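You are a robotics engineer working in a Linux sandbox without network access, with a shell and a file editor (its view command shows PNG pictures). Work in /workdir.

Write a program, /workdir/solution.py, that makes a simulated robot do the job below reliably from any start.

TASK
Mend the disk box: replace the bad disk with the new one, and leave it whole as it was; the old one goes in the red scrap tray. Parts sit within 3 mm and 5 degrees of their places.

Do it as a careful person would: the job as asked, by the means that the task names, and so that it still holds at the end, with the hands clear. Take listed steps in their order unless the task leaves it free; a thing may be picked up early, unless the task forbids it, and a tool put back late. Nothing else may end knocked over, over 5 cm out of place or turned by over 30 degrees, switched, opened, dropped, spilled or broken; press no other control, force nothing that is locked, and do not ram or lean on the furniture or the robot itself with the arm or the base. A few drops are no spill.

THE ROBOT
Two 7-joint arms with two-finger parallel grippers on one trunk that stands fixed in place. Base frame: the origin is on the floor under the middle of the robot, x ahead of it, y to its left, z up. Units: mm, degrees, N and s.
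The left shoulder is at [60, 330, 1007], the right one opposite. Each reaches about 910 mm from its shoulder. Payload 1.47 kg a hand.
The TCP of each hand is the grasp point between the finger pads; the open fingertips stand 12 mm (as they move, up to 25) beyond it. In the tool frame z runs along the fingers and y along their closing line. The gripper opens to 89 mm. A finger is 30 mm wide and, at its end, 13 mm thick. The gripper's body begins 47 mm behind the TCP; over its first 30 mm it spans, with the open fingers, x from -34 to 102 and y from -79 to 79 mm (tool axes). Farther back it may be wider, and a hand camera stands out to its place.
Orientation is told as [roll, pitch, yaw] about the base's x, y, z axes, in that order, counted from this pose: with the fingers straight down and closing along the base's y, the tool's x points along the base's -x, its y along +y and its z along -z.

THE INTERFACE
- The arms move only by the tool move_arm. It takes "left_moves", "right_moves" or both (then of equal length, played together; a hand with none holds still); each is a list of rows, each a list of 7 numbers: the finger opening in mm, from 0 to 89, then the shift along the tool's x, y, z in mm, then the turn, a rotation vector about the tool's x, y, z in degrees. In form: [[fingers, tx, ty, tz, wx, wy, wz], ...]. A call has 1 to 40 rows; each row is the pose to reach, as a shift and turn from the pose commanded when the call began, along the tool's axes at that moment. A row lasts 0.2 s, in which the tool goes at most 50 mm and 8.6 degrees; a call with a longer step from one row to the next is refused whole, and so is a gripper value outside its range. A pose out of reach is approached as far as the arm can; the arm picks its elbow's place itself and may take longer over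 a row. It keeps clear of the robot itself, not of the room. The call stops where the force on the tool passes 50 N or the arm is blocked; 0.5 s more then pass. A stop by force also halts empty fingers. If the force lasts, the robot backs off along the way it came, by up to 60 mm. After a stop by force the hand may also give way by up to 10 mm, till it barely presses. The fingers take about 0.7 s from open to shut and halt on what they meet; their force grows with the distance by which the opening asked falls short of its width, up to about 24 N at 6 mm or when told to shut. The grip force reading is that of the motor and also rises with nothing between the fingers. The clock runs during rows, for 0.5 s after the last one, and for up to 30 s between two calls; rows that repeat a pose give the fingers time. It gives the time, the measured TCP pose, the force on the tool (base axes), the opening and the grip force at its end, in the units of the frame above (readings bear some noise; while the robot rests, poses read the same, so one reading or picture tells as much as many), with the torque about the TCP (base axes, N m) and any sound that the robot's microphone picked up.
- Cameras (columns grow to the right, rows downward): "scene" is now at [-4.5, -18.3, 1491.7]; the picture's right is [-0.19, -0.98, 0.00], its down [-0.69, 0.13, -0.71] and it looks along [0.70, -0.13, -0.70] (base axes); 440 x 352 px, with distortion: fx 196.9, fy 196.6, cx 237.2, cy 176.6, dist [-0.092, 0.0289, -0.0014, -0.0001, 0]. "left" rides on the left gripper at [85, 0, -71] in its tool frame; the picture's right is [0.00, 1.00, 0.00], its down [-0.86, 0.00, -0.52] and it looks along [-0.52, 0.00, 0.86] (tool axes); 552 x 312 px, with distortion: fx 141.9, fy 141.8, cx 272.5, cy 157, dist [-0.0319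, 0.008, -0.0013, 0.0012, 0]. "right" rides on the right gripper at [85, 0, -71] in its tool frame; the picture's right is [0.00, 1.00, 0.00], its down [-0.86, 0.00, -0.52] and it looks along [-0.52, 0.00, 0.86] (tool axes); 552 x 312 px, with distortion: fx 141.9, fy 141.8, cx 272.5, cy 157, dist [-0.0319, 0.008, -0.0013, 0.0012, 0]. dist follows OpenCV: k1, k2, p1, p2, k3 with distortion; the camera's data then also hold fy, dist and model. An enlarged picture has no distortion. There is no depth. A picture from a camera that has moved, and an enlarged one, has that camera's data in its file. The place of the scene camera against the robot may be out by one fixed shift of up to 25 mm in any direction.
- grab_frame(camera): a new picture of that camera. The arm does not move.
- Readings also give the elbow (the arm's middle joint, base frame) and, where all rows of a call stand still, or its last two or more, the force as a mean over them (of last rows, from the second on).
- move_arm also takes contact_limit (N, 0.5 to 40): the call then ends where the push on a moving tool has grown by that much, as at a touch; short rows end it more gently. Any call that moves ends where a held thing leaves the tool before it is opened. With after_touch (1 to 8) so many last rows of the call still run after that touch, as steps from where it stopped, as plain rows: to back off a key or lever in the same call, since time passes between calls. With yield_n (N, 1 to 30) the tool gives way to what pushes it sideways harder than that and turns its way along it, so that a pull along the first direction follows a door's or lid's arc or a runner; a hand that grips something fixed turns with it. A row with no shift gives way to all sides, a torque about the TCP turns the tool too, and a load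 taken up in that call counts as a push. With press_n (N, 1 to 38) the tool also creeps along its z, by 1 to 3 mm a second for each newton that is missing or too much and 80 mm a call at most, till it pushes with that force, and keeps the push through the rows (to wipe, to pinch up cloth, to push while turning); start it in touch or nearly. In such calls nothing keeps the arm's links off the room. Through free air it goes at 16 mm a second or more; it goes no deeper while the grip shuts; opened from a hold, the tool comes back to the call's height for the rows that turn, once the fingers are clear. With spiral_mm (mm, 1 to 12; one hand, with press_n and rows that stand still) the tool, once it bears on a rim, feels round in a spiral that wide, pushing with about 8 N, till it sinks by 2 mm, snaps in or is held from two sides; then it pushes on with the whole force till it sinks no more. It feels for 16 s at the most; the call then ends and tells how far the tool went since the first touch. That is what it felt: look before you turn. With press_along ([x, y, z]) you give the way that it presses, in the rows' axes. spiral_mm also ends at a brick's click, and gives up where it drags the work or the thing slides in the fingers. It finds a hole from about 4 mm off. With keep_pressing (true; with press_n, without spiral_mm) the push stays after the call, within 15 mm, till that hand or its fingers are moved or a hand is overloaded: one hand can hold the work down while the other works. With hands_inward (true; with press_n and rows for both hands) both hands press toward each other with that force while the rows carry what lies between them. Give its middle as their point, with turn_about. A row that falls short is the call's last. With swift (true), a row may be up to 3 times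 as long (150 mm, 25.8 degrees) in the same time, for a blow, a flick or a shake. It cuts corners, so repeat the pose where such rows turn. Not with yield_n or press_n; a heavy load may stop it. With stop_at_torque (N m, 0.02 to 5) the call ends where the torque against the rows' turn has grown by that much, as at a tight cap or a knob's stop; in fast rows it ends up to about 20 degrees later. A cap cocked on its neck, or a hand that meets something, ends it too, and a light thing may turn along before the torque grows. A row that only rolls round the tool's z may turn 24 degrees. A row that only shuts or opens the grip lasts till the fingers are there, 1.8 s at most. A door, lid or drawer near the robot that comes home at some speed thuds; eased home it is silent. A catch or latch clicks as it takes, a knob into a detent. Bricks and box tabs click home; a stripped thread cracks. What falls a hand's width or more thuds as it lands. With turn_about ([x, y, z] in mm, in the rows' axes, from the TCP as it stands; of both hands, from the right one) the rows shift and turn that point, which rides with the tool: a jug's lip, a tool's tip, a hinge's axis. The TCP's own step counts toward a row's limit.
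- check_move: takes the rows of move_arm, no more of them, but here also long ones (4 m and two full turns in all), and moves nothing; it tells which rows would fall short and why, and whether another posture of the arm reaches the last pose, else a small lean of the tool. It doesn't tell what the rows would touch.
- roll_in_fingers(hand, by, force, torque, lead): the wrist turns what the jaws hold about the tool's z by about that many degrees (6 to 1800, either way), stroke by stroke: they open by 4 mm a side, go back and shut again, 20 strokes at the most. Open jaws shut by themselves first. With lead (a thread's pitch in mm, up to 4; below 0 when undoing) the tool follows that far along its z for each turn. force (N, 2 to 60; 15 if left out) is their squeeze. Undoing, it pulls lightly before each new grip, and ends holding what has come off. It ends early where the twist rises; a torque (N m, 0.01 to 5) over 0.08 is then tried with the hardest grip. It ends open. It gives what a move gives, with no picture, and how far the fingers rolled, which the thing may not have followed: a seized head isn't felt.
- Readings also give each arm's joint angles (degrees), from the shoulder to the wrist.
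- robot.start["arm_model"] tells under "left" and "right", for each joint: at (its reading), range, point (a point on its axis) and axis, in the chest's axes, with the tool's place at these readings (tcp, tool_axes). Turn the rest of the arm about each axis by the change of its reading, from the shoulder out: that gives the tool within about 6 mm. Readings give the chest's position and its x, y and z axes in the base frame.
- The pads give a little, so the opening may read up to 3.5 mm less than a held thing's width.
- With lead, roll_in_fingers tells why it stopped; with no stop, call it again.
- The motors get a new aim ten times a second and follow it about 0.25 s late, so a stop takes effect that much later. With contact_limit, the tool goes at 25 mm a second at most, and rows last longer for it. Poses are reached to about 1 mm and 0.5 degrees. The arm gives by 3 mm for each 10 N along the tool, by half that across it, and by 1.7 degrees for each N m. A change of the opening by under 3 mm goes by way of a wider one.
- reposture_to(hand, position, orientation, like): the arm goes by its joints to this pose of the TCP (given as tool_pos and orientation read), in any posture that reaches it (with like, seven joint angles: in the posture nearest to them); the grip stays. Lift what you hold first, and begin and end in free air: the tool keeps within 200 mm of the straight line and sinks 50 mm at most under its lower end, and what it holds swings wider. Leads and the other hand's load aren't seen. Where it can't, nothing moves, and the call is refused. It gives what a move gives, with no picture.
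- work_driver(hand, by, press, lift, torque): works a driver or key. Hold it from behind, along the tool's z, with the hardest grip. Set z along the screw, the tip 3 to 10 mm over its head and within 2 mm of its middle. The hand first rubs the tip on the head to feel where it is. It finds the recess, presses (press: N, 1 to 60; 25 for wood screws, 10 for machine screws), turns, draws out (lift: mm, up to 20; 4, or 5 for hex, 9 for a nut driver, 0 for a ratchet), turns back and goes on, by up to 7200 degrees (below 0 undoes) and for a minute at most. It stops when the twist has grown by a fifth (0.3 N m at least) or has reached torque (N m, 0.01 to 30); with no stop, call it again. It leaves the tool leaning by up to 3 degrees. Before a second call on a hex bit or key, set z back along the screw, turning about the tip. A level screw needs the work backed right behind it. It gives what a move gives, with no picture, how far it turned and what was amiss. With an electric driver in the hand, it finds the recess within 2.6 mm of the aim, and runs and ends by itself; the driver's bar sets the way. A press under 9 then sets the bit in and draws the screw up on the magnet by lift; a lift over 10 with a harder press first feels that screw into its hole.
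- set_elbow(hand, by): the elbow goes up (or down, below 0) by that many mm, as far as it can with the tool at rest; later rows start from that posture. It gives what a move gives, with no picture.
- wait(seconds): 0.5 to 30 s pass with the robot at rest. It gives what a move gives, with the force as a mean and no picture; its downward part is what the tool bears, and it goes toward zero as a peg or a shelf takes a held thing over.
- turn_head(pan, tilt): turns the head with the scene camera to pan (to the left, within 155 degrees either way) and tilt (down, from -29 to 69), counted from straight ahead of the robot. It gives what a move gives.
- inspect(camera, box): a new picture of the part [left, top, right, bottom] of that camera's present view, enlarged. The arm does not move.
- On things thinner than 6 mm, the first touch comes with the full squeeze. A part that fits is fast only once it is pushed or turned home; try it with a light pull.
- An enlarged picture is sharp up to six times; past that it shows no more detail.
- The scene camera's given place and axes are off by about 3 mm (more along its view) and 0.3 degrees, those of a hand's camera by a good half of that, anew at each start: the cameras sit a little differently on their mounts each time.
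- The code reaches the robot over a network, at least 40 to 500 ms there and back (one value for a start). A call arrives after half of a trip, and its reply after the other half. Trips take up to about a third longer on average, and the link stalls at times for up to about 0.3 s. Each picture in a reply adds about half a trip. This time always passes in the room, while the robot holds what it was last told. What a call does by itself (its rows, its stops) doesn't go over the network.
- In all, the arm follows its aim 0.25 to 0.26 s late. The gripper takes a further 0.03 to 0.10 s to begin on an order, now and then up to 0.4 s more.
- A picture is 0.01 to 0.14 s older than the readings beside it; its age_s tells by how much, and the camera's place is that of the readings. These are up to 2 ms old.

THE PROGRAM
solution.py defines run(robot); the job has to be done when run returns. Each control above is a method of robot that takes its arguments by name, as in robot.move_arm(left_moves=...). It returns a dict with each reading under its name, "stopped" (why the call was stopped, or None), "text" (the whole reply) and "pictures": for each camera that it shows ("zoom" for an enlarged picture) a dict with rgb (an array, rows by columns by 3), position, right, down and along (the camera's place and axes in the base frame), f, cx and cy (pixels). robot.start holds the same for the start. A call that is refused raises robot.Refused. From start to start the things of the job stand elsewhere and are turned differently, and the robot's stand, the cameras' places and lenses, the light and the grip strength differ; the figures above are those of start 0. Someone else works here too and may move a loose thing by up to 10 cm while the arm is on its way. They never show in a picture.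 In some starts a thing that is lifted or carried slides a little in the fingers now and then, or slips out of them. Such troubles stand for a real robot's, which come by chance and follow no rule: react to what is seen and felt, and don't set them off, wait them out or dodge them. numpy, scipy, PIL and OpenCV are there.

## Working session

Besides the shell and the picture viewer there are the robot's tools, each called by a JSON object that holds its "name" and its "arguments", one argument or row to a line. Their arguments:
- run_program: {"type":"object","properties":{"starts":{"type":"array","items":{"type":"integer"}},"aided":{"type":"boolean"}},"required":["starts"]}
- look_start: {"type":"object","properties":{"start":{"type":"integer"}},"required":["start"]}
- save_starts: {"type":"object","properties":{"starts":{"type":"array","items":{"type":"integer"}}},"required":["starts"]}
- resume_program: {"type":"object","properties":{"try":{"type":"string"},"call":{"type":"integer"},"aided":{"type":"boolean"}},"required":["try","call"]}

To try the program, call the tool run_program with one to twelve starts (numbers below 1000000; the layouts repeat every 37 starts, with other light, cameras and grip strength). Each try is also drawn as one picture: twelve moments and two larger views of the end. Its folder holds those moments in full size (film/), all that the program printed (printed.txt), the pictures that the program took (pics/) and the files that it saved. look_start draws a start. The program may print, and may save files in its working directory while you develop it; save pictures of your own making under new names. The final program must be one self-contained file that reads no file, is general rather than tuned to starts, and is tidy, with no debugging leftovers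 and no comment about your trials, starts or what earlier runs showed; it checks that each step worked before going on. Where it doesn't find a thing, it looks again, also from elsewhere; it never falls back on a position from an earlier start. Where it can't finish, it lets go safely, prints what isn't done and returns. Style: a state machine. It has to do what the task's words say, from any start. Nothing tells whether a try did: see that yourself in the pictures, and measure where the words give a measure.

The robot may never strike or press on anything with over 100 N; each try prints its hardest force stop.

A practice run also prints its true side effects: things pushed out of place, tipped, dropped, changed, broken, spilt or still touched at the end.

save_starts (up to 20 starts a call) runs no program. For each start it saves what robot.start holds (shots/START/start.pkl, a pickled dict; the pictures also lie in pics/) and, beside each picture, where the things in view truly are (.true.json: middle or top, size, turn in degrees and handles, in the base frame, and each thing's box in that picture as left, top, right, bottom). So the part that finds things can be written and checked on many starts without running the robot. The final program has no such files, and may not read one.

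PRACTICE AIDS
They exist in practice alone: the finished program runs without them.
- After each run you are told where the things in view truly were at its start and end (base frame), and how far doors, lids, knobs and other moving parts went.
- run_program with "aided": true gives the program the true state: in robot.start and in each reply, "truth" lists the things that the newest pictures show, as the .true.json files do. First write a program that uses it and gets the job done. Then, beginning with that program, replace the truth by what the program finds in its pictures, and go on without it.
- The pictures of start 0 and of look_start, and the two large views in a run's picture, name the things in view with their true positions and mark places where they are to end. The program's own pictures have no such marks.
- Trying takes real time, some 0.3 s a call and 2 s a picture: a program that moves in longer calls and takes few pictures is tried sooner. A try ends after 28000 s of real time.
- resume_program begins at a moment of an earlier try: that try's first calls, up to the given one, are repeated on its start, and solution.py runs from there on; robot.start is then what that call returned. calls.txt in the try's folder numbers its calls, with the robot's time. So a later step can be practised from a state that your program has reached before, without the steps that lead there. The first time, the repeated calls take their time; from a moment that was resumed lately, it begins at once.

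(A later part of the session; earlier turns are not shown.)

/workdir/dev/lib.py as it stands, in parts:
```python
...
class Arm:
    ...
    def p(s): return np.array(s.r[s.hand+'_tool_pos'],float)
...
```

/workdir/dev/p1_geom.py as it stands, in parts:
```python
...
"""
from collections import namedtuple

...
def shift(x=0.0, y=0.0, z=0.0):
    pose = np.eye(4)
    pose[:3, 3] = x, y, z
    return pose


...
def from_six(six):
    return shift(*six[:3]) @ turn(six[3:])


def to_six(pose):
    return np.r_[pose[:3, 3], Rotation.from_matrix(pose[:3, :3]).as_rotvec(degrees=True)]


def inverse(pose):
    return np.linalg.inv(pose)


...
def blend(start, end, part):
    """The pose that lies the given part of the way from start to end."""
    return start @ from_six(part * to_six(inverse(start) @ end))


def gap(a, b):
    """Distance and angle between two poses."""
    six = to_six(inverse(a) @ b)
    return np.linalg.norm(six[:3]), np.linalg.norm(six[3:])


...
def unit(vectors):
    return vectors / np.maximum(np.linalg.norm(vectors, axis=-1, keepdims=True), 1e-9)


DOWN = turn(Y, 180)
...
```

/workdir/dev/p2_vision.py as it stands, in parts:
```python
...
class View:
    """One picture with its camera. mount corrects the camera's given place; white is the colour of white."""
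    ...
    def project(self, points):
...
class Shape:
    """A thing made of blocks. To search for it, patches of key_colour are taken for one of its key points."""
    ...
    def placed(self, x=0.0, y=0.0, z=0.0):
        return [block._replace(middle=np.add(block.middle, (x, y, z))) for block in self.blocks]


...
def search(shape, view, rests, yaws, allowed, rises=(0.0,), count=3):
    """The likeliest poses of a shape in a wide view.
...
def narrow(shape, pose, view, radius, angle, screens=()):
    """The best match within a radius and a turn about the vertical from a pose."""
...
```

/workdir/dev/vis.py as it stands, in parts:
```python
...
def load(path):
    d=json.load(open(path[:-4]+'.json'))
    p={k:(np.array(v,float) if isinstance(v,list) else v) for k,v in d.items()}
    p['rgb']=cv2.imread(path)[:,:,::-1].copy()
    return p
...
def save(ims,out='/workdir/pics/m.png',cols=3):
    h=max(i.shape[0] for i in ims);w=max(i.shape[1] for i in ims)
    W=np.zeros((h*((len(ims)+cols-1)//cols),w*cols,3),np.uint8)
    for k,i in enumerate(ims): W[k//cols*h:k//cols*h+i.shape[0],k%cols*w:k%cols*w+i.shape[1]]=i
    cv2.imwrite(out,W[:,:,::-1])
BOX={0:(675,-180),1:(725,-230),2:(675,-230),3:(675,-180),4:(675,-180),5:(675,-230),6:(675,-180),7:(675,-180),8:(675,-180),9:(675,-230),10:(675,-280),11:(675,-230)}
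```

View /workdir/pics/m.png

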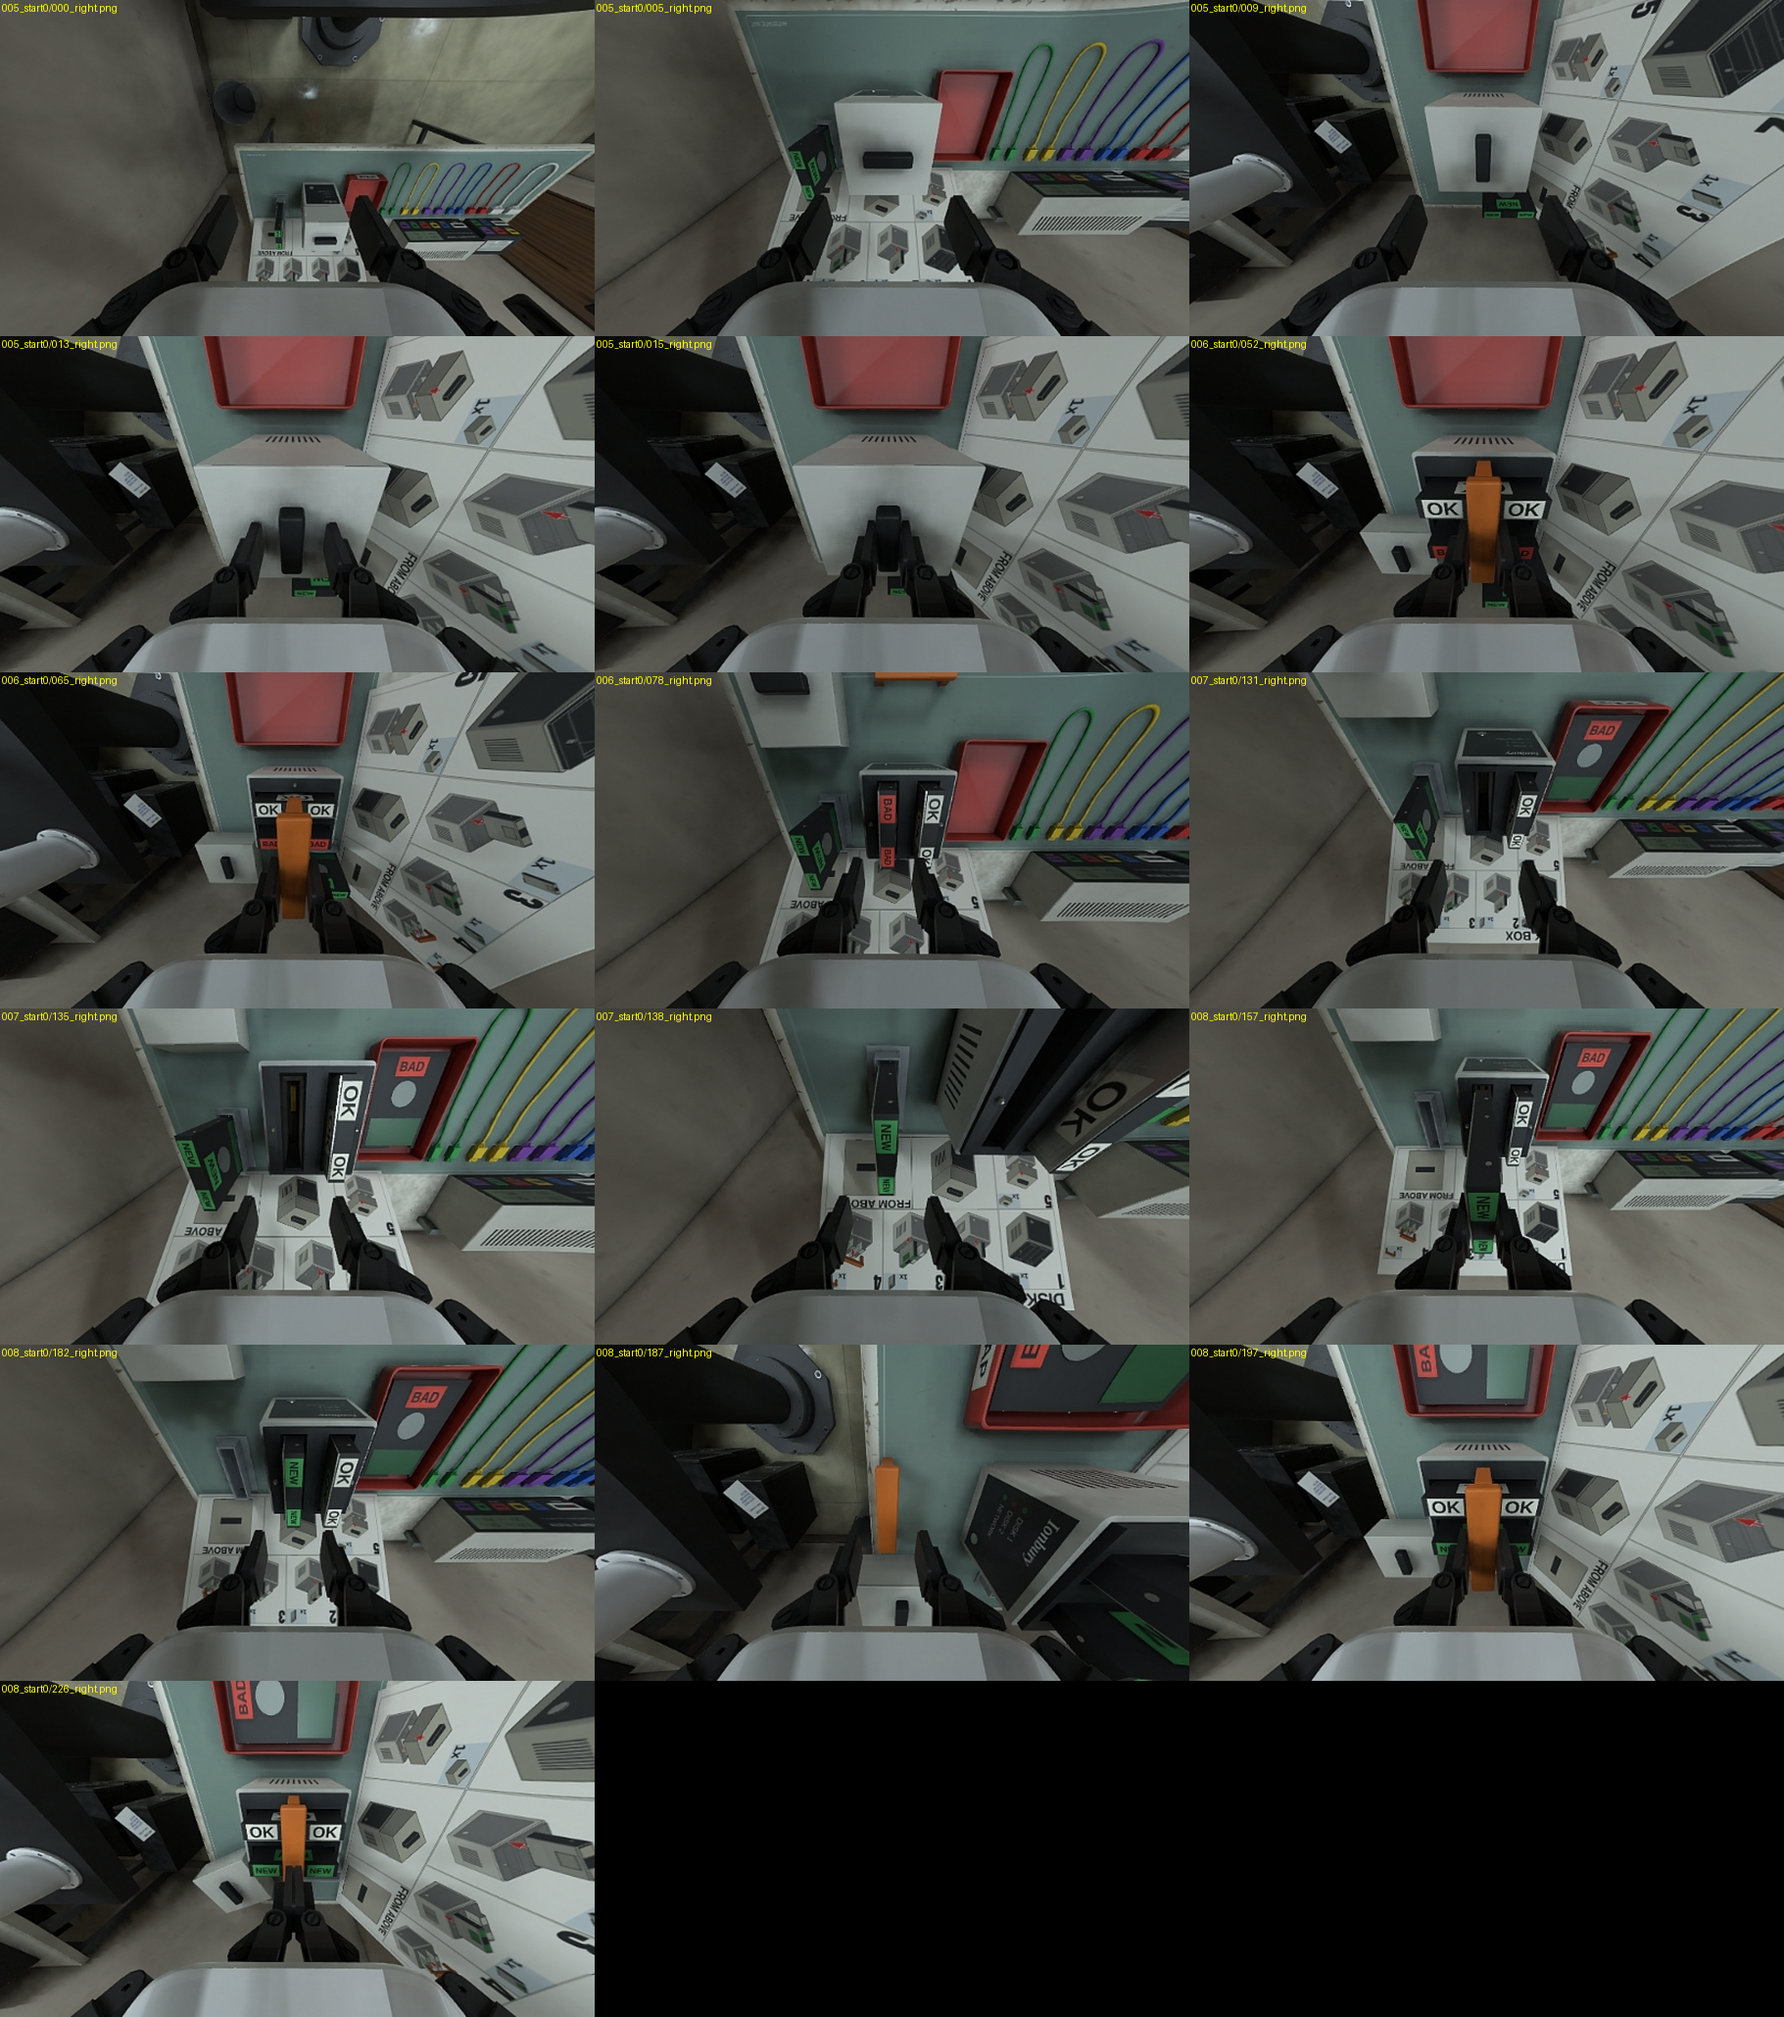

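```bash
cd /workdir; cat runs/008_start0/printed.txt | cut -c1-330 | head -90; python3 - <<'E'
import pickle
s=pickle.load(open('/workdir/shots/0/start.pkl','rb'))
print(s.keys()); print({k:(v if k!='rgb' else v.shape) for k,v in s['pictures']['right'].items()})
E
```

```text
go [ 668.  -313.7 1030.6] -> [665.4, -313.7, 1031.0] [0.1, -20.2, 0.1] F [0.2, 0.2, -0.1] T [-0.02, 0.02, -0.03] w 59.7 0.0 j [119, -26, -106, 99, -34, 55, -157] None t 131.9 []
repost -> [660.4, -315.4, 1029.3] [-0.2, -15.0, 0.3] F [-0.2, -1.1, -0.4] T [0.01, 0.0, 0.02] w 59.7 0.1 j [-20, 13, 24, 95, -7, 57, -173] None t 135.5 []
go [ 721. -315.  930.] -> [720.0, -314.4, 930.1] [0.3, -15.1, -0.2] F [0.4, -0.3, 0.4] T [0.01, -0.03, -0.03] w 44.9 0.0 j [-16, 29, 21, 89, -14, 47, -169] None t 137.1 []
go [ 719. -315.  894.] -> [719.2, -315.4, 894.7] [-0.1, -14.7, -0.1] F [-0.1, 1.1, -0.5] T [0.01, 0.01, 0.01] w 44.9 0.0 j [-15, 32, 20, 91, -16, 44, -168] None t 138.1 []
go [ 719. -315.  894.] -> [719.1, -314.6, 893.6] [-0.2, -15.2, -0.1] F [0.8, -0.2, 0.7] T [0.01, 0.01, 0.02] w 44.9 0.0 j [-15, 31, 20, 92, -16, 42, -168] None t 138.9 []
go [ 719.1 -314.6  893.6] -> [719.1, -314.7, 893.9] [-0.2, -15.3, -0.1] F [0.0, -0.2, 0.5] T [-0.02, 0.01, 0.04] w 20.2 24.2 j [-15, 31, 20, 92, -16, 42, -168] None t 140.8 []
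go [ 719.1 -314.7  953.9] -> [719.3, -315.0, 953.6] [-0.2, -15.2, -0.1] F [-0.4, -0.5, -4.0] T [-0.03, -0.03, 0.0] w 20.2 23.7 j [-16, 28, 22, 88, -14, 51, -169] None t 144.0 []
go [ 700. -315. 1035.] -> [700.5, -316.1, 1036.7] [0.2, -15.0, 0.1] F [-0.4, -0.3, -3.5] T [0.02, 0.02, -0.01] w 20.2 24.4 j [-17, 22, 24, 83, -10, 61, -172] None t 145.4 []
go [ 669. -204. 1035.] -> [669.8, -204.2, 1033.0] [0.2, -15.0, 0.0] F [0.4, -1.0, -3.9] T [0.04, 0.04, 0.04] w 20.2 23.7 j [-9, 18, 26, 88, -13, 60, -159] None t 146.8 []
go [ 669. -204. 1030.] -> [668.3, -203.0, 1030.3] [0.0, -14.9, 0.1] F [0.7, -0.4, -4.0] T [0.0, 0.08, 0.01] w 20.2 24.3 j [-9, 18, 26, 89, -13, 60, -159] None t 147.7 []
    {'name': 'good disk', 'centre': [675.0, -156.0, 826.0], 'size': [20.0, 102.0, 147.0], 'yaw': -90.0, 'tilt': 0, 'foot_top_z': [752.0, 899.0]}
    {'name': 'new disk', 'centre': [674.0, -203.0, 955.0], 'size': [20.0, 102.0, 147.0], 'yaw': -90.0, 'tilt': 0, 'foot_top_z': [881.0, 1028.0]}
    {'name': 'orange clamp bar', 'centre': [499.0, -170.0, 764.0], 'size': [104.0, 22.0, 48.0], 'yaw': -90.0, 'tilt': 0, 'foot_top_z': [740.0, 787.0]}
    {'name': 'disk box lid', 'centre': [521.0, -330.0, 778.0], 'size': [117.0, 128.0, 76.0], 'yaw': -90.0, 'tilt': 0, 'foot_top_z': [740.0, 815.0]}
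    {'name': 'bad disk', 'centre': [662.0, -22.0, 754.0], 'size': [20.0, 102.0, 147.0], 'yaw': 8.0, 'tilt': 90, 'foot_top_z': [744.0, 764.0]}
    {'name': 'disk box', 'centre': [675.0, -180.0, 806.0], 'size': [116.0, 129.0, 132.0], 'yaw': -90.0, 'tilt': 0, 'foot_top_z': [740.0, 872.0]}
    {'name': 'leaflet', 'centre': [889.0, -220.0, 873.0], 'size': [420.0, 193.0, 265.0], 'yaw': -90.0, 'tilt': 0, 'foot_top_z': [740.0, 1005.0]}
go [ 669. -204.  930.] -> [669.1, -204.8, 929.5] [0.0, -14.9, 0.1] F [1.0, 0.8, -4.4] T [-0.01, -0.01, 0.04] w 20.2 23.8 j [-9, 22, 25, 100, -17, 45, -156] None t 153.9 []
go [ 669. -204.  925.] -> [668.4, -204.1, 924.7] [0.0, -15.3, -0.4] F [-0.4, -0.7, -3.8] T [0.03, 0.06, 0.02] w 20.2 23.0 j [-9, 22, 24, 101, -18, 44, -155] None t 155.1 []
go [ 668.4 -204.1  922.7] -> [668.7, -204.3, 923.0] [0.0, -15.3, -0.4] F [-0.7, 0.4, -4.4] T [-0.02, 0.01, -0.03] w 20.2 23.7 j [-9, 23, 24, 101, -18, 44, -155] None t 156.3 []
go [ 668.7 -204.3  921. ] -> [668.5, -204.1, 920.8] [0.0, -15.3, -0.4] F [-0.3, 0.3, -3.4] T [0.01, 0.04, -0.02] w 20.2 23.7 j [-9, 23, 24, 101, -18, 43, -155] None t 157.5 []
go [ 668.5 -204.1  918.8] -> [668.6, -204.3, 919.5] [0.0, -15.3, -0.4] F [0.0, -0.1, -4.1] T [-0.02, 0.06, 0.01] w 20.2 23.9 j [-8, 23, 24, 101, -18, 43, -154] None t 158.8 []
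go [ 668.6 -204.3  917.5] -> [668.9, -204.3, 917.2] [0.0, -15.3, -0.4] F [0.1, 0.2, -3.2] T [-0.05, 0.07, 0.03] w 20.2 23.0 j [-8, 23, 24, 101, -19, 43, -154] None t 160.0 []
go [ 668.9 -204.3  915.2] -> [669.1, -204.2, 914.9] [0.0, -15.3, -0.4] F [1.0, -0.6, -3.6] T [0.0, 0.04, 0.0] w 20.2 24.0 j [-8, 23, 24, 101, -19, 43, -154] None t 161.2 []
go [ 669.1 -204.2  912.9] -> [668.7, -204.1, 913.3] [-0.1, -15.3, -0.4] F [-0.2, -0.5, -4.3] T [-0.02, 0.05, 0.01] w 20.2 23.5 j [-8, 23, 24, 101, -19, 42, -154] None t 162.4 []
go [ 668.7 -204.1  911.3] -> [668.6, -204.2, 911.6] [0.0, -15.3, -0.4] F [-0.5, -0.6, -4.7] T [-0.01, 0.02, 0.01] w 20.2 24.3 j [-8, 23, 24, 101, -19, 42, -154] None t 163.7 []
go [ 668.6 -204.2  909.6] -> [669.1, -204.2, 909.1] [-0.1, -15.3, -0.4] F [-0.3, -1.2, -3.1] T [0.03, 0.03, -0.02] w 20.2 24.0 j [-8, 24, 24, 102, -19, 42, -154] None t 164.9 []
go [ 669.1 -204.2  907.1] -> [669.0, -204.4, 907.7] [-0.1, -15.3, -0.4] F [0.2, 1.8, -4.6] T [-0.01, 0.0, -0.03] w 20.2 23.6 j [-8, 24, 24, 102, -19, 42, -154] None t 166.1 []
go [ 669.  -204.4  905.7] -> [668.7, -204.1, 905.5] [-0.1, -15.3, -0.4] F [-0.2, -0.2, -3.8] T [0.0, 0.0, 0.0] w 20.2 24.2 j [-8, 24, 24, 102, -19, 41, -154] None t 167.4 []
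go [ 668.7 -204.1  903.5] -> [668.9, -204.1, 904.1] [-0.1, -15.3, -0.4] F [-0.1, 0.5, -4.1] T [0.01, 0.05, 0.01] w 20.2 23.5 j [-8, 24, 24, 102, -19, 41, -154] None t 168.6 []
go [ 668.9 -204.1  902.1] -> [669.1, -204.1, 902.1] [-0.1, -15.2, -0.3] F [-0.6, 0.4, -3.0] T [0.03, 0.04, -0.01] w 20.2 23.9 j [-8, 24, 24, 102, -20, 41, -154] None t 169.8 []
go [ 669.1 -204.1  900.1] -> [669.0, -204.1, 901.9] [-0.1, -15.3, -0.3] F [0.3, 0.2, 1.3] T [-0.01, 0.04, 0.04] w 20.2 23.4 j [-8, 24, 24, 102, -20, 41, -154] None t 171.1 []
go [ 669.  -204.1  899.9] -> [669.1, -204.0, 901.0] [-0.1, -15.3, -0.3] F [2.8, -0.5, 3.2] T [0.02, 0.1, 0.01] w 20.2 23.9 j [-8, 24, 23, 102, -20, 41, -154] None t 172.4 ['heard: snap']
    {'name': 'good disk', 'centre': [675.0, -156.0, 826.0], 'size': [20.0, 102.0, 147.0], 'yaw': -90.0, 'tilt': 0, 'foot_top_z': [752.0, 899.0]}
    {'name': 'new disk', 'centre': [675.0, -204.0, 826.0], 'size': [20.0, 102.0, 147.0], 'yaw': -90.0, 'tilt': 0, 'foot_top_z': [752.0, 899.0]}
    {'name': 'orange clamp bar', 'centre': [499.0, -170.0, 764.0], 'size': [104.0, 22.0, 48.0], 'yaw': -90.0, 'tilt': 0, 'foot_top_z': [740.0, 787.0]}
    {'name': 'disk box lid', 'centre': [521.0, -330.0, 778.0], 'size': [117.0, 128.0, 76.0], 'yaw': -90.0, 'tilt': 0, 'foot_top_z': [740.0, 815.0]}
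    {'name': 'bad disk', 'centre': [662.0, -22.0, 754.0], 'size': [20.0, 102.0, 147.0], 'yaw': 8.0, 'tilt': 90, 'foot_top_z': [744.0, 764.0]}
    {'name': 'disk box', 'centre': [675.0, -180.0, 806.0], 'size': [116.0, 129.0, 132.0], 'yaw': -90.0, 'tilt': 0, 'foot_top_z': [740.0, 872.0]}
    {'name': 'leaflet', 'centre': [889.0, -220.0, 873.0], 'size': [420.0, 193.0, 265.0], 'yaw': -90.0, 'tilt': 0, 'foot_top_z': [740.0, 1005.0]}
go [ 669.1 -204.   901. ] -> [669.2, -204.0, 901.0] [-0.1, -15.3, -0.3] F [0.2, 0.3, 0.5] T [0.03, 0.02, 0.02] w 44.6 0.1 j [-8, 24, 24, 102, -20, 41, -154] None t 175.2 []
go [ 669.2 -204.   981. ] -> [668.5, -204.3, 978.1] [-0.1, -15.4, -0.3] F [0.1, 0.4, 1.1] T [-0.01, 0.0, -0.01] w 44.6 0.2 j [-9, 19, 26, 96, -15, 51, -157] None t 176.6 []
go [ 500. -170.  980.] -> [500.3, -169.3, 980.6] [-0.4, -0.3, -89.9] F [-0.1, -0.5, -0.3] T [-0.01, -0.03, 0.01] w 44.6 0.1 j [-2, 0, 22, 114, 0, 65, -70] None t 180.3 []
go [ 500. -170.  850.] -> [500.7, -169.6, 850.4] [0.0, 0.4, -89.8] F [-0.3, 1.4, 0.7] T [0.01, -0.01, 0.01] w 44.6 0.0 j [-1, 9, 21, 126, -4, 44, -67] None t 181.7 []
go [ 499.5 -170.   801. ] -> [499.7, -170.2, 801.2] [0.1, -0.2, -90.3] F [0.8, 0.1, -0.5] T [0.0, 0.05, 0.0] w 44.6 0.1 j [0, 15, 19, 128, -9, 37, -63] None t 183.1 []
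go [ 499.5 -170.   800.5] -> [499.3, -169.8, 799.7] [0.1, -0.3, -90.3] F [0.0, 0.4, -0.4] T [0.01, 0.01, -0.02] w 44.6 0.0 j [0, 15, 19, 128, -9, 36, -62] None t 184.0 []
go [ 499.3 -169.8  799.7] -> [499.4, -169.8, 799.5] [0.1, -0.3, -89.7] F [-0.3, 0.0, -0.3] T [0.0, -0.03, -0.02] w 21.8 24.0 j [0, 15, 19, 128, -9, 36, -63] None t 185.6 []
go [ 499.5 -170.   970. ] -> [500.3, -170.6, 970.4] [0.0, 0.4, -90.2] F [-0.3, -0.2, -0.4] T [-0.03, 0.02, -0.04] w 21.8 23.5 j [-1, 0, 21, 116, 0, 63, -70] None t 187.4 []
go [ 675. -180.  970.] -> [674.0, -180.7, 971.3] [0.1, -0.2, -90.1] F [0.4, 0.3, 0.5] T [0.01, 0.02, 0.02] w 21.8 23.9 j [1, 34, 17, 70, -10, 76, -70] None t 189.8 []
go [ 675. -180.  945.] -> [674.9, -179.3, 944.2] [-0.2, 0.2, -90.1] F [-0.1, -0.4, 0.2] T [-0.01, 0.02, 0.01] w 21.8 23.9 j [1, 35, 17, 73, -10, 73, -70] None t 190.7 []
go [ 675. -180.  940.] -> [674.9, -180.4, 940.4] [0.2, 0.1, -90.1] F [0.1, -0.4, -1.1] T [-0.03, -0.01, 0.01] w 21.8 23.5 j [1, 34, 17, 74, -10, 72, -70] None t 191.5 []
go [ 674.9 -180.4  938.4] -> [674.9, -180.1, 938.2] [0.2, 0.1, -90.1] F [-0.2, -0.5, -1.1] T [-0.02, 0.0, 0.0] w 21.8 24.0 j [1, 34, 17, 74, -10, 71, -70] None t 193.2 []
go [ 674.9 -180.1  936.2] -> [675.1, -180.3, 936.3] [0.2, 0.1, -90.1] F [-0.1, -0.7, 0.0] T [0.01, 0.02, 0.05] w 21.8 23.9 j [1, 35, 17, 75, -10, 71, -70] None t 194.4 []
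go [ 675.1 -180.3  934.3] -> [674.8, -180.3, 934.1] [0.2, 0.1, -90.1] F [-0.3, 0.0, -0.1] T [0.0, 0.02, -0.03] w 21.8 23.9 j [1, 35, 17, 75, -10, 71, -70] None t 195.7 []
go [ 674.8 -180.3  932.1] -> [674.9, -180.3, 931.9] [0.2, 0.1, -90.1] F [-0.8, 0.0, 0.4] T [0.02, 0.01, -0.02] w 21.8 23.8 j [1, 35, 17, 75, -10, 70, -70] None t 196.9 []
go [ 674.9 -180.3  929.9] -> [675.1, -180.3, 930.8] [0.2, 0.1, -90.1] F [0.1, -0.4, 0.0] T [0.04, 0.01, 0.02] w 21.8 23.5 j [1, 35, 17, 75, -10, 70, -70] None t 198.1 []
go [ 675.1 -180.3  928.8] -> [674.8, -180.3, 928.6] [0.2, 0.1, -90.1] F [-0.6, -0.1, -0.5] T [0.01, 0.01, 0.01] w 21.8 23.2 j [1, 35, 17, 75, -10, 70, -70] None t 199.3 []
go [ 674.8 -180.3  926.6] -> [675.2, -180.7, 926.6] [0.2, 0.0, -90.1] F [0.3, -0.6, -1.1] T [-0.07, 0.02, 0.0] w 21.8 23.9 j [1, 35, 17, 76, -10, 70, -70] None t 201.3 []
go [ 675.2 -180.7  924.6] -> [675.3, -180.5, 925.6] [0.2, -0.1, -90.0] F [-1.3, -2.4, 2.0] T [-0.15, 0.07, 0.1] w 21.8 23.4 j [1, 35, 17, 75, -10, 70, -70] None t 202.5 []
go [ 675.3 -180.5  923.6] -> [674.9, -180.6, 924.6] [0.1, -0.2, -90.0] F [-3.6, -3.4, 3.6] T [-0.19, 0.13, 0.02] w 21.8 23.6 j [1, 35, 17, 76, -11, 70, -70] None t 203.8 ['heard: snap']
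go [ 674.9 -180.6  922.6] -> [674.9, -180.6, 924.6] [0.2, -0.2, -90.0] F [-3.4, -3.0, 5.0] T [-0.2, 0.19, 0.07] w 21.8 24.3 j [1, 35, 17, 76, -11, 70, -70] None t 205.0 []
go [ 674.9 -180.6  922.6] -> [674.9, -180.6, 924.6] [0.2, -0.2, -90.0] F [-4.8, -3.6, 8.9] T [-0.18, 0.24, 0.08] w 21.8 23.7 j [1, 35, 17, 76, -11, 70, -70] None t 206.2 []
go [ 674.9 -180.6  922.6] -> [675.0, -180.6, 924.6] [0.2, -0.2, -90.0] F [-6.7, -3.4, 10.6] T [-0.2, 0.27, 0.03] w 21.8 23.9 j [1, 35, 17, 76, -11, 69, -70] None t 207.5 []
go [ 675.  -180.6  922.6] -> [675.0, -180.6, 924.6] [0.3, -0.2, -90.0] F [-5.4, -2.9, 13.3] T [-0.2, 0.27, 0.03] w 21.8 23.6 j [1, 35, 17, 76, -11, 69, -70] None t 208.7 []
go [ 675.  -180.6  922.6] -> [675.0, -180.6, 924.6] [0.4, -0.1, -90.1] F [-7.4, -3.8, 16.7] T [-0.18, 0.3, -0.03] w 21.8 23.7 j [1, 35, 17, 76, -11, 69, -70] None t 209.9 []
    {'name': 'good disk', 'centre': [675.0, -156.0, 826.0], 'size': [20.0, 102.0, 147.0], 'yaw': -90.0, 'tilt': 0, 'foot_top_z': [752.0, 899.0]}
    {'name': 'new disk', 'centre': [675.0, -204.0, 826.0], 'size': [20.0, 102.0, 147.0], 'yaw': -90.0, 'tilt': 0, 'foot_top_z': [752.0, 899.0]}
    {'name': 'orange clamp bar', 'centre': [675.0, -180.0, 889.0], 'size': [104.0, 22.0, 48.0], 'yaw': -90.0, 'tilt': 0, 'foot_top_z': [865.0, 913.0]}
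    {'name': 'disk box lid', 'centre': [521.0, -330.0, 778.0], 'size': [117.0, 128.0, 76.0], 'yaw': -90.0, 'tilt': 0, 'foot_top_z': [740.0, 815.0]}
    {'name': 'bad disk', 'centre': [662.0, -22.0, 754.0], 'size': [20.0, 102.0, 147.0], 'yaw': 8.0, 'tilt': 90, 'foot_top_z': [744.0, 764.0]}
    {'name': 'disk box', 'centre': [675.0, -180.0, 806.0], 'size': [116.0, 129.0, 132.0], 'yaw': -90.0, 'tilt': 0, 'foot_top_z': [740.0, 872.0]}
    {'name': 'leaflet', 'centre': [889.0, -220.0, 873.0], 'size': [420.0, 193.0, 265.0], 'yaw': -90.0, 'tilt': 0, 'foot_top_z': [740.0, 1005.0]}
go [ 675.  -180.6  924.6] -> [675.9, -181.0, 924.6] [0.4, -0.2, -90.0] F [-0.4, -0.4, 0.6] T [0.0, -0.01, -0.05] w 45.2 0.1 j [1, 35, 17, 76, -11, 69, -70] None t 212.2 []
go [ 675.9 -181.   984.6] -> [675.4, -180.7, 971.6] [0.0, -0.1, -90.0] F [-0.3, -0.7, 0.0] T [0.03, -0.01, -0.01] w 45.2 0.1 j [2, 34, 17, 69, -10, 77, -70] None t 213.9 []
go [ 521. -330.  980.] -> [520.9, -330.3, 979.0] [0.2, 0.0, -89.9] F [0.8, -0.4, 0.0] T [0.0, -0.03, 0.0] w 45.2 0.1 j [-14, -2, 14, 117, 0, 64, -90] None t 216.1 []
go [ 521. -330.  827.] -> [520.6, -330.6, 827.4] [-0.2, -0.1, -89.9] F [0.0, -0.6, 0.7] T [-0.01, 0.03, -0.03] w 45.2 0.0 j [-13, 10, 13, 129, -3, 40, -87] None t 217.8 []
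go [ 521. -330.  826.] -> [521.7, -329.6, 826.2] [-0.2, -0.1, -89.9] F [-0.1, -0.1, 0.6] T [-0.02, -0.01, 0.0] w 45.2 0.1 j [-13, 11, 13, 129, -4, 40, -87] None t 218.6 []
go [ 521.7 -329.6  826.2] -> [521.4, -329.6, 825.9] [-0.2, -0.1, -89.9] F [-0.1, -0.4, 0.5] T [0.07, 0.06, -0.03] w 18.0 23.9 j [-13, 11, 13, 129, -4, 40, -87] None t 220.4 []
go [ 521. -330. 1012.] -> [521.1, -330.7, 994.3] [1.0, -0.1, -89.9] F [-1.0, 1.1, 0.9] T [0.04, -0.02, 0.02] w 0.0 19.5 j [-13, -3, 12, 116, 0, 66, -90] stopped in row 6 (right hand): the held thing left the tool; the commanded pose is now the measured one t 222.3 ['stopped in row 6 (right hand): the held thing left the tool; th
go [ 675. -180. 1012.] -> [675.0, -180.0, 1008.4] [-0.5, 0.0, -90.1] F [-0.2, 0.0, -1.0] T [0.01, 0.01, 0.03] w 0.0 19.3 j [3, 35, 17, 61, -10, 84, -71] None t 225.2 []
go [ 675. -180.  970.] -> [674.3, -179.9, 970.1] [-0.1, -0.2, -90.1] F [-1.2, 0.3, 0.2] T [0.03, 0.0, -0.01] w 0.0 19.5 j [2, 34, 17, 69, -10, 77, -70] None t 227.4 []
go [ 675. -180.  965.] -> [675.5, -180.1, 964.7] [0.0, 0.3, -90.1] F [0.9, -1.8, -0.8] T [0.0, -0.02, 0.01] w 0.0 19.4 j [1, 34, 17, 70, -9, 76, -71] None t 228.2 []
go [ 675.5 -180.1  962.7] -> [675.2, -180.0, 962.7] [0.0, 0.3, -90.1] F [0.4, -0.3, 0.1] T [0.0, 0.0, -0.02] w 0.0 19.2 j [1, 34, 17, 71, -9, 75, -71] None t 229.8 []
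go [ 675.2 -180.   960.7] -> [675.4, -179.8, 960.8] [0.0, 0.3, -90.1] F [-0.2, 0.5, -0.1] T [-0.02, 0.01, -0.04] w 0.0 19.4 j [1, 34, 17, 71, -9, 75, -71] None t 231.1 []
go [ 675.4 -179.8  958.8] -> [675.4, -179.9, 958.7] [0.0, 0.3, -90.1] F [-0.6, 0.2, -0.3] T [0.07, 0.01, -0.03] w 0.0 18.9 j [1, 34, 17, 71, -9, 75, -71] None t 232.3 []
go [ 675.4 -179.9  956.7] -> [675.4, -180.0, 956.7] [0.0, 0.3, -90.1] F [0.2, 0.3, 1.0] T [0.0, -0.02, 0.01] w 0.0 19.0 j [1, 34, 17, 71, -9, 74, -70] None t 233.5 []
go [ 675.4 -180.   954.7] -> [675.4, -180.1, 954.6] [0.0, 0.3, -90.1] F [0.1, 0.2, -0.7] T [-0.01, 0.02, 0.0] w 0.0 19.4 j [1, 34, 17, 72, -10, 74, -70] None t 234.7 []
go [ 675.4 -180.1  952.6] -> [675.3, -179.9, 952.6] [0.0, 0.3, -90.1] F [0.0, 1.0, -0.2] T [0.01, -0.01, -0.02] w 0.0 19.3 j [1, 34, 17, 72, -10, 74, -70] None t 235.9 []
go [ 675.3 -179.9  950.6] -> [675.2, -179.8, 950.7] [0.0, 0.3, -90.1] F [0.0, 0.0, 0.1] T [-0.01, 0.02, -0.04] w 0.0 19.0 j [1, 34, 17, 72, -10, 73, -70] None t 237.2 []
go [ 675.2 -179.8  948.7] -> [675.1, -179.8, 948.9] [0.0, 0.3, -90.1] F [0.1, -0.5, -0.5] T [0.0, 0.02, 0.01] w 0.0 19.6 j [1, 34, 17, 73, -10, 73, -70] None t 238.4 []
dict_keys(['stopped', 'text', 'time_s', 'left_tool_pos', 'left_orientation', 'left_wrist_force', 'left_torque', 'left_width', 'left_gripper_force', 'left_joint angles', 'left_elbow', 'right_tool_pos', 'right_orientation', 'right_wrist_force', 'right_torque', 'right_width', 'right_gripper_force', 'right_joint angles', 'right_elbow', 'chest position', 'chest axes', 'head pan, tilt', 'pictures', 'arm_model'])
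{'position': array([ 291.9, -267.8, 1180.1]), 'right': array([6.e-04, 1.e+00, 3.e-04]), 'down': array([ 8.563e-01, -6.000e-04,  5.165e-01]), 'along': array([ 5.165e-01, -1.000e-04, -8.563e-01]), 'f': 141.9, 'cx': 272.5, 'cy': 157.0, 'fy': 141.8, 'dist': array([-0.0319,  0.008 , -0.0013,  0.0012,  0.    ]), 'model': 'radial', 'age_s': 0.121, 'rgb': (312, 552, 3)}
```

```bash
cd /workdir/dev; cat > p3_models.py <<'E'
# ---------------------------------------------------------------- the parts

# The box's frame lies on the bench under its middle, with x from its front to its back. The frames of lid,
# bar and disks lie in the middle of their top faces, with the box's axes when they are in their seats.
LID_HEIGHT, BAR_HEIGHT, DISK_HEIGHT = 59.0, 47.6, 147.0
LID_SEAT, BAR_SEAT, DISK_SEAT, DISK_IN_HOLDER = 177.6, 172.8, 159.4, 152.0
DECK, TRAY_FLOOR, TRAY_HEIGHT = 125.2, 4.0, 40.0
SLOTS = (24.0, -24.0)


def disk(name, colour, body=None):
    labels = [Block((x, 0, 0), (30.2, 16.1, 0), colour) for x in (-31, 31)]
    return Shape(name, [Block((0, 0, -DISK_HEIGHT / 2), (102, 20, DISK_HEIGHT), body)] + labels,
                 colour, [label.middle for label in labels])


def hand(width):
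    """The fingers and the gripper's body in the tool's frame."""
    blocks = [Block((0, 0, -97), (72, 170, 100))]
    for side in (-1, 1):
        blocks += [Block((0, side * (width / 2 + 7), -10), (34, 17, 74)),
                   Block((0, side * (width / 2 + 25), -35), (40, 40, 46))]
    return Shape('hand', blocks)


LID = Shape('lid', [Block((0, 0, 8.8), (17.4, 59.2, 15.6), 'dark', 2.75),
                    Block((0, 0, -LID_HEIGHT / 2), (127.4, 116.1, LID_HEIGHT)),
                    Block((0, 0, 0), (127.4, 116.1, 0), 'pale')], 'dark', [(0, 0, 10)])
BAR = Shape('clamp bar', [Block((0, 0, -5.65), (21.8, 103.9, 11.3), 'orange', 1.9)]
            + [Block((0, y, 19 - BAR_HEIGHT), (11, 11, 38), 'orange') for y in (-46.7, 46.7)], 'orange', [(0, 0, -6)])
GOOD_DISK, BAD_DISK, NEW_DISK = disk('good disk', 'white'), disk('bad disk', 'red'), disk('new disk', 'green')
BODY = Shape('box', [Block((0, 0, 59.5), (127, 116, 119)), Block((-65.15, 0, 64.55), (0, 99.2, 94.1), 'dark')])
CLOSED_BOX = Shape('box', BODY.blocks + LID.placed(z=LID_SEAT), 'dark', [(0, 0, LID_SEAT + 10)])
TRAY = Shape('scrap tray', [Block((0, 0, TRAY_HEIGHT / 2), (180, 130, TRAY_HEIGHT), 'red')], 'red', [(0, 0, 20)])


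E
cat > p4_arm.py <<'E'
# ---------------------------------------------------------------- arm and camera

class Trouble(Exception):
    """A step did not work."""


class Dropped(Trouble):
    """The held part has left the fingers."""


SHOULDER = np.array([60.0, -330.0, 1007.0])
EASY_JOINTS = [5, 0, 10, 90, -5, 70, -165]


def overreach(tool):
    """By how much a tool pose lies beyond the right arm's reach."""
    axis = tool[:3, 2]
    back = SHOULDER - (tool[:3, 3] - 247 * axis)
    return np.linalg.norm(back - 76 * unit(back - (back @ axis) * axis)) - 649


def within_reach(tool):
    """The tool pose, drawn level toward the shoulder until it is reached with ease."""
    while overreach(tool) > -6:
        tool = shift(*2 * unit((SHOULDER - tool[:3, 3]) * (1, 1, 0))) @ tool
    return tool


class Arm:
    """The right arm. aim is the commanded tool pose, from which the rows of a move are counted."""

    def __init__(self, robot):
        self.robot, self.reading = robot, robot.start
        self.aim, self.opening = self.pose, 89.0
        self.heard = ''

    @property
    def pose(self):
        pose = shift(*self.reading['right_tool_pos'])
        pose[:3, :3] = Rotation.from_euler('xyz', self.reading['right_orientation'], degrees=True).as_matrix()
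        return pose @ DOWN

    @property
    def width(self):
        return self.reading['right_width']

    @property
    def force(self):
        return np.array(self.reading['right_wrist_force'])

    def follow(self, poses, **options):
        """Runs through the poses, a row each; tells whether it got to the end without a stop."""
        for first in range(0, len(poses), 40):
            batch, back = poses[first:first + 40], inverse(self.aim)
            rows = [[self.opening, *to_six(back @ pose).round(3).tolist()] for pose in batch]
            self.reading = self.robot.move_arm(right_moves=rows, **options)
            self.heard += ''.join(line for line in self.reading['text'].splitlines() if line.startswith('heard'))
            stop = self.reading['stopped']
            free = not stop and gap(batch[-1], self.pose)[0] < 3
            self.aim = blend(batch[-1], self.pose, 0.4) if free else self.pose
            if stop and 'left the tool' in stop:
                raise Dropped('it slipped out of the fingers')
            if stop:
                return False
        return True

    def glide(self, path, speed=160.0):
        """Goes to a pose, or along a path of poses over 0 to 1, starting and ending softly."""
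        if not callable(path):
            path = partial(blend, self.aim, path)
        marks = [path(part) for part in np.linspace(0, 1, 13)]
        distance, angle = 12 * np.max([gap(a, b) for a, b in zip(marks, marks[1:])], axis=0)
        count = int(np.ceil(max(distance / speed, angle / 38) * np.pi / 2 / 0.2)) + 2
        offset = inverse(marks[0]) @ self.aim
        parts = (1 - np.cos(np.pi * np.arange(1, count + 1) / count)) / 2
        if not self.follow([path(part) @ blend(offset, np.eye(4), min(1, 4 * part)) for part in parts]):
            raise Trouble('the arm was stopped on its way')
        if gap(marks[-1], self.pose)[0] > 12:
            raise Trouble('the arm fell short of its aim')

    def feel(self, target, limit, step=4.0):
        """Creeps toward a pose; tells whether it met a push of limit (N) on the way."""
        distance, angle = gap(self.aim, target)
        count = int(max(distance / step, angle / 3)) + 1
        poses = [blend(self.aim, target, (row + 1) / count) for row in range(count)]
        return not self.follow(poses, contact_limit=limit)

    def settle(self, target):
        """Trims what is left of the way to a pose that the tool is about at."""
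        for _ in range(3):
            distance, angle = gap(target, self.pose)
            if distance < 0.6 and angle < 0.35:
                break
            self.follow([self.aim @ from_six(0.7 * to_six(inverse(self.pose) @ target))] * 2)

    def fingers(self, opening):
        self.opening = float(opening)
        self.follow([self.aim] * 3)

    def reposture(self, target):
        orientation = Rotation.from_matrix((target @ DOWN)[:3, :3]).as_euler('xyz', degrees=True)
        self.reading = self.robot.reposture_to(hand='right', position=target[:3, 3].tolist(),
                                               orientation=orientation.tolist(), like=EASY_JOINTS)
        self.aim = self.pose

    def cramped(self):
        joints = self.reading['right_joint angles']
        return abs(joints[0]) > 60 or abs(joints[2]) > 60 or abs(joints[4]) > 80


class Camera:
    """The right hand's camera."""

    def __init__(self, robot, arm):
        self.robot, self.arm = robot, arm
        self.mount, self.white = np.eye(4), np.ones(3)
        self.finder = View(robot.start['pictures']['right'])
        self.offset = inverse(arm.pose) @ self.finder.given

    def wide(self):
        return View(self.robot.grab_frame(camera='right')['pictures']['right'], self.mount, self.white)

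    def zoom(self, points, margin=14):
        """An enlarged view of the points."""
        self.finder.given = self.arm.pose @ self.offset
        pixels = self.finder.project(points)
        low = np.clip(pixels.min(axis=0) - margin, 0, self.finder.size - 60)
        high = np.clip(pixels.max(axis=0) + margin, low + 60, self.finder.size)
        reply = self.robot.inspect(camera='right', box=[int(value) for value in (*low, *high)])
        return View(reply['pictures']['zoom'], self.mount, self.white)


E
sed -i 's/^from collections import namedtuple/from collections import namedtuple\nfrom functools import partial/' p1_geom.py
cat > t2.py <<'E'
from vis import *
ims=[]
for s in range(12):
    d=f'/workdir/runs/009_start{s}/pics/'
    wide=View(load(sorted(glob.glob(d+'*right.png'))[1]))
    Z_=[View(load(f)) for f in sorted(glob.glob(d+'*zoom.png'))]
    T=shift(*BOX[s],740)
    t=time.time()
    c=search(CLOSED_BOX,wide,[shift(z=750)],range(-40,41,10),lambda p:350<p[0]<950 and -700<p[1]<300,rises=range(-90,91,15))
    t1=time.time()-t
    fs=[fit(CLOSED_BOX,x.pose,[wide],[10,10,20,0,0,5],8) for x in c]
    f=max(fs,key=lambda f:f.quality)
    g=narrow(CLOSED_BOX,f.pose,Z_[1],6,3)
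    g=fit(CLOSED_BOX,g.pose,[Z_[1]],[10,10,20,0,0,5],4)
    h=fit(CLOSED_BOX,g.pose,Z_[1:4],[5,5,5,0,0,2],4,mount_freedom=[2,2,2,.2,.2,.2])
    h=fit(CLOSED_BOX,h.pose,Z_[1:4],[5,5,5,0,0,2],2,mount_freedom=[2,2,2,.2,.2,.2])
    e=lambda p:to_six(inverse(T)@p)[[0,1,2,5]]
    print(s,round(t1,1),np.array([x.quality for x in c]),np.array([x.quality for x in fs]),e(f.pose),round(g.quality,2),'|',e(h.pose),round(h.quality,2),round(time.time()-t,1))
    wide.mount=Z_[1].mount
    t=time.time()
    c=search(TRAY,wide,[shift(z=740)],range(-90,90,15),lambda p:np.linalg.norm(p[:2]-T[:2,3])<400)
    fs=[fit(TRAY,x.pose,[wide],[10,10,0,0,0,5],8,[(CLOSED_BOX,T)]) for x in c]
    print('   tray',np.array([x.quality for x in c]),[(e(f.pose),round(f.quality,2)) for f in fs],round(time.time()-t,1))
    c=search(NEW_DISK,wide,[shift(z=892)],range(-90,90,15),lambda p:np.linalg.norm(p[:2]-T[:2,3])<400)
    fs=[fit(NEW_DISK,x.pose,[wide],[10,10,0,0,0,5],4,[(CLOSED_BOX,T)]) for x in c]
    print('   new',np.array([x.quality for x in c]),[(e(f.pose),round(f.quality,2)) for f in fs],round(time.time()-t,1))
    ims.append(wide.rgb.astype(np.uint8))
save(ims)
E
python3 t2.py | sed 's/array//g; s/np.float64//g'
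```

```text
0 5.1 [0.51 0.22 0.22] [0.91 0.3  0.22] [ 1.43 -0.17 -1.71 -0.32] 0.85 | [-0.47  0.02 -0.32 -0.19] 0.92 7.1
   tray [0.24 0.06] [(([-25.16, 130.37,   0.  , -90.78]), (0.52)), (([-63.17, 204.45,   0.  , -34.9 ]), (0.1))] 0.5
   new [0.34 0.33 0.22] [(([  47.9 , -137.33,  152.  ,   -1.47]), (0.67)), (([  47.93, -137.31,  152.  ,   -1.29]), (0.66)), (([-56.25, 191.79, 152.  ,   0.21]), (0.47))] 3.6
1 4.3 [0.49 0.21 0.21] [0.93 0.34 0.29] [-2.15  1.76 -0.65  0.45] 0.87 | [-0.1   0.24  0.87 -0.17] 0.92 6.0
   tray [0.37] [(([ -5.7 , 155.32,   0.  ,  -0.36]), (0.39))] 0.3
   new [0.4  0.4  0.23] [(([  45.54, -135.69,  152.  ,    0.58]), (0.84)), (([  45.56, -135.73,  152.  ,    0.52]), (0.83)), (([ 108.94, -139.86,  152.  ,   -9.82]), (0.41))] 3.3
2 4.6 [0.48 0.21 0.18] [0.88 0.18 0.3 ] [ 1.99  0.82 -1.74  0.58] 0.87 | [-0.65 -0.19  0.08 -0.11] 0.9 6.2
   tray [0.32 0.23] [(([ -8.37, 154.44,   0.  ,  -0.62]), (0.42)), (([  9.97, 129.35,   0.  , -89.63]), (0.56))] 0.5
   new [0.39 0.39 0.22] [(([  45.42, -136.65,  152.  ,    0.08]), (0.62)), (([  45.4 , -136.68,  152.  ,    0.03]), (0.64)), (([ 108.13, -139.12,  152.  ,  -10.88]), (0.36))] 3.3
3 4.5 [0.52 0.24 0.23] [0.91 0.27 0.23] [-1.16 -1.59 -2.93 -0.13] 0.84 | [-0.16 -0.22 -0.21 -0.17] 0.9 6.4
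   tray [0.26 0.08] [(([-26.42, 129.06,   0.  , -90.21]), (0.51)), (([-118.59,  181.57,    0.  ,  -17.99]), (0.1))] 0.5
   new [0.44 0.44 0.26] [(([  46.65, -136.21,  152.  ,    0.25]), (0.81)), (([  46.66, -136.19,  152.  ,    0.29]), (0.81)), (([-56.12, 158.42, 152.  ,   5.91]), (0.48))] 3.3
4 5.1 [0.5  0.23 0.22] [0.91 0.33 0.24] [-1.07 -1.74  1.06  0.18] 0.86 | [-0.19 -0.75  0.03 -0.22] 0.92 6.8
   tray [0.34 0.26] [(([ -6.9 , 154.56,   0.  ,  -0.34]), (0.45)), (([-31.56, 129.68,   0.  , -90.1 ]), (0.5))] 0.5
   new [0.43 0.42 0.24] [(([  46.69, -137.31,  152.  ,    0.06]), (0.67)), (([  46.7 , -137.18,  152.  ,    0.28]), (0.69)), (([ 108.91, -138.6 ,  152.  ,   -5.62]), (0.38))] 3.5
5 5.4 [0.47 0.21 0.21] [0.87 0.24 0.3 ] [ 1.32 -0.72 -0.02  0.23] 0.8 | [ 0.46 -0.17 -0.71 -0.17] 0.88 7.0
   tray [0.39] [(([ -7.04, 154.96,   0.  ,  -0.64]), (0.42))] 0.3
   new [0.35 0.35 0.2 ] [(([  46.85, -137.23,  152.  ,   -0.58]), (0.73)), (([  46.93, -137.27,  152.  ,   -0.5 ]), (0.72)), (([-55.5 , 189.32, 152.  ,  26.46]), (0.36))] 2.0
6 4.9 [0.42 0.22 0.22] [0.77 0.21 0.3 ] [ 1.49  0.9  -0.79 -0.35] 0.76 | [-0.05  0.28 -0.66  0.18] 0.86 6.6
   tray [0.3 0.1] [(([ -8.52, 154.63,   0.  ,   0.11]), (0.45)), (([-76.88, 171.06,   0.  ,  -5.9 ]), (0.13))] 0.4
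   new [0.42 0.42 0.24] [(([  46.26, -135.16,  152.  ,    0.53]), (0.72)), (([  46.19, -135.11,  152.  ,    0.69]), (0.73)), (([ 108.47, -134.63,  152.  ,   -1.89]), (0.41))] 2.8
7 4.9 [0.46 0.4  0.22] [0.88 0.88 0.29] [ 1.09 -0.19 -1.86 -0.05] 0.84 | [-0.14 -0.7   0.13 -0.1 ] 0.88 6.4
   tray [0.31 0.25] [(([ -7.69, 153.96,   0.  ,  -0.38]), (0.45)), (([-25.9 , 129.04,   0.  , -89.96]), (0.52))] 0.4
   new [0.44 0.43 0.25] [(([  46.07, -136.58,  152.  ,    0.56]), (0.77)), (([  46.05, -136.53,  152.  ,    0.52]), (0.75)), (([-55.5 , 160.51, 152.  ,   1.03]), (0.45))] 3.1
8 4.9 [0.46 0.22 0.22] [0.68 0.29 0.2 ] [-0.67  0.69 -0.09 -0.16] 0.85 | [ 0.64 -0.5  -0.08 -0.36] 0.89 6.7
   tray [0.24] [(([-29.81, 128.53,   0.  , -90.07]), (0.43))] 0.2
   new [0.43 0.42 0.24] [(([  46.92, -137.5 ,  152.  ,    0.28]), (0.67)), (([  46.87, -137.52,  152.  ,    0.4 ]), (0.66)), (([ 109.08, -139.49,  152.  ,   -7.73]), (0.38))] 3.4
9 5.5 [0.5  0.24 0.19] [0.89 0.2  0.2 ] [-4.12  0.72 -0.06 -0.02] 0.85 | [-0.49 -0.1   1.12 -0.02] 0.91 7.1
   tray [0.25] [(([-25.54, 131.06,   0.  , -89.75]), (0.46))] 0.2
   new [0.39 0.38 0.21] [(([  48.52, -137.39,  152.  ,   -0.24]), (0.75)), (([  48.44, -137.38,  152.  ,   -0.24]), (0.75)), (([ 110.02, -137.31,  152.  ,    0.29]), (0.33))] 2.7
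10 4.4 [0.48 0.2  0.18] [0.86 0.16 0.29] [-0.56  0.38 -0.49  0.07] 0.84 | [ 0.   -0.01  0.01 -0.01] 0.89 6.3
   tray [0.32] [(([-13.85, 156.59,   0.  ,   0.99]), (0.52))] 0.2
   new [0.33 0.32 0.18] [(([  45.96, -136.08,  152.  ,   -2.08]), (0.69)), (([  45.94, -136.21,  152.  ,   -1.85]), (0.69)), (([-49.99, 195.59, 152.  ,   0.56]), (0.33))] 3.4
11 4.8 [0.5  0.21 0.2 ] [0.91 0.2  0.26] [-1.75 -2.57 -1.76 -0.11] 0.86 | [ 0.25  0.15  0.45 -0.19] 0.91 6.5
   tray [0.26] [(([-25.18, 130.76,   0.  , -89.9 ]), (0.47))] 0.2
   new [0.36 0.35 0.21] [(([  47.12, -137.86,  152.  ,   -0.58]), (0.56)), (([  47.03, -137.83,  152.  ,   -0.6 ]), (0.56)), (([-54.79, 203.57, 152.  ,   4.39]), (0.42))] 3.3
```

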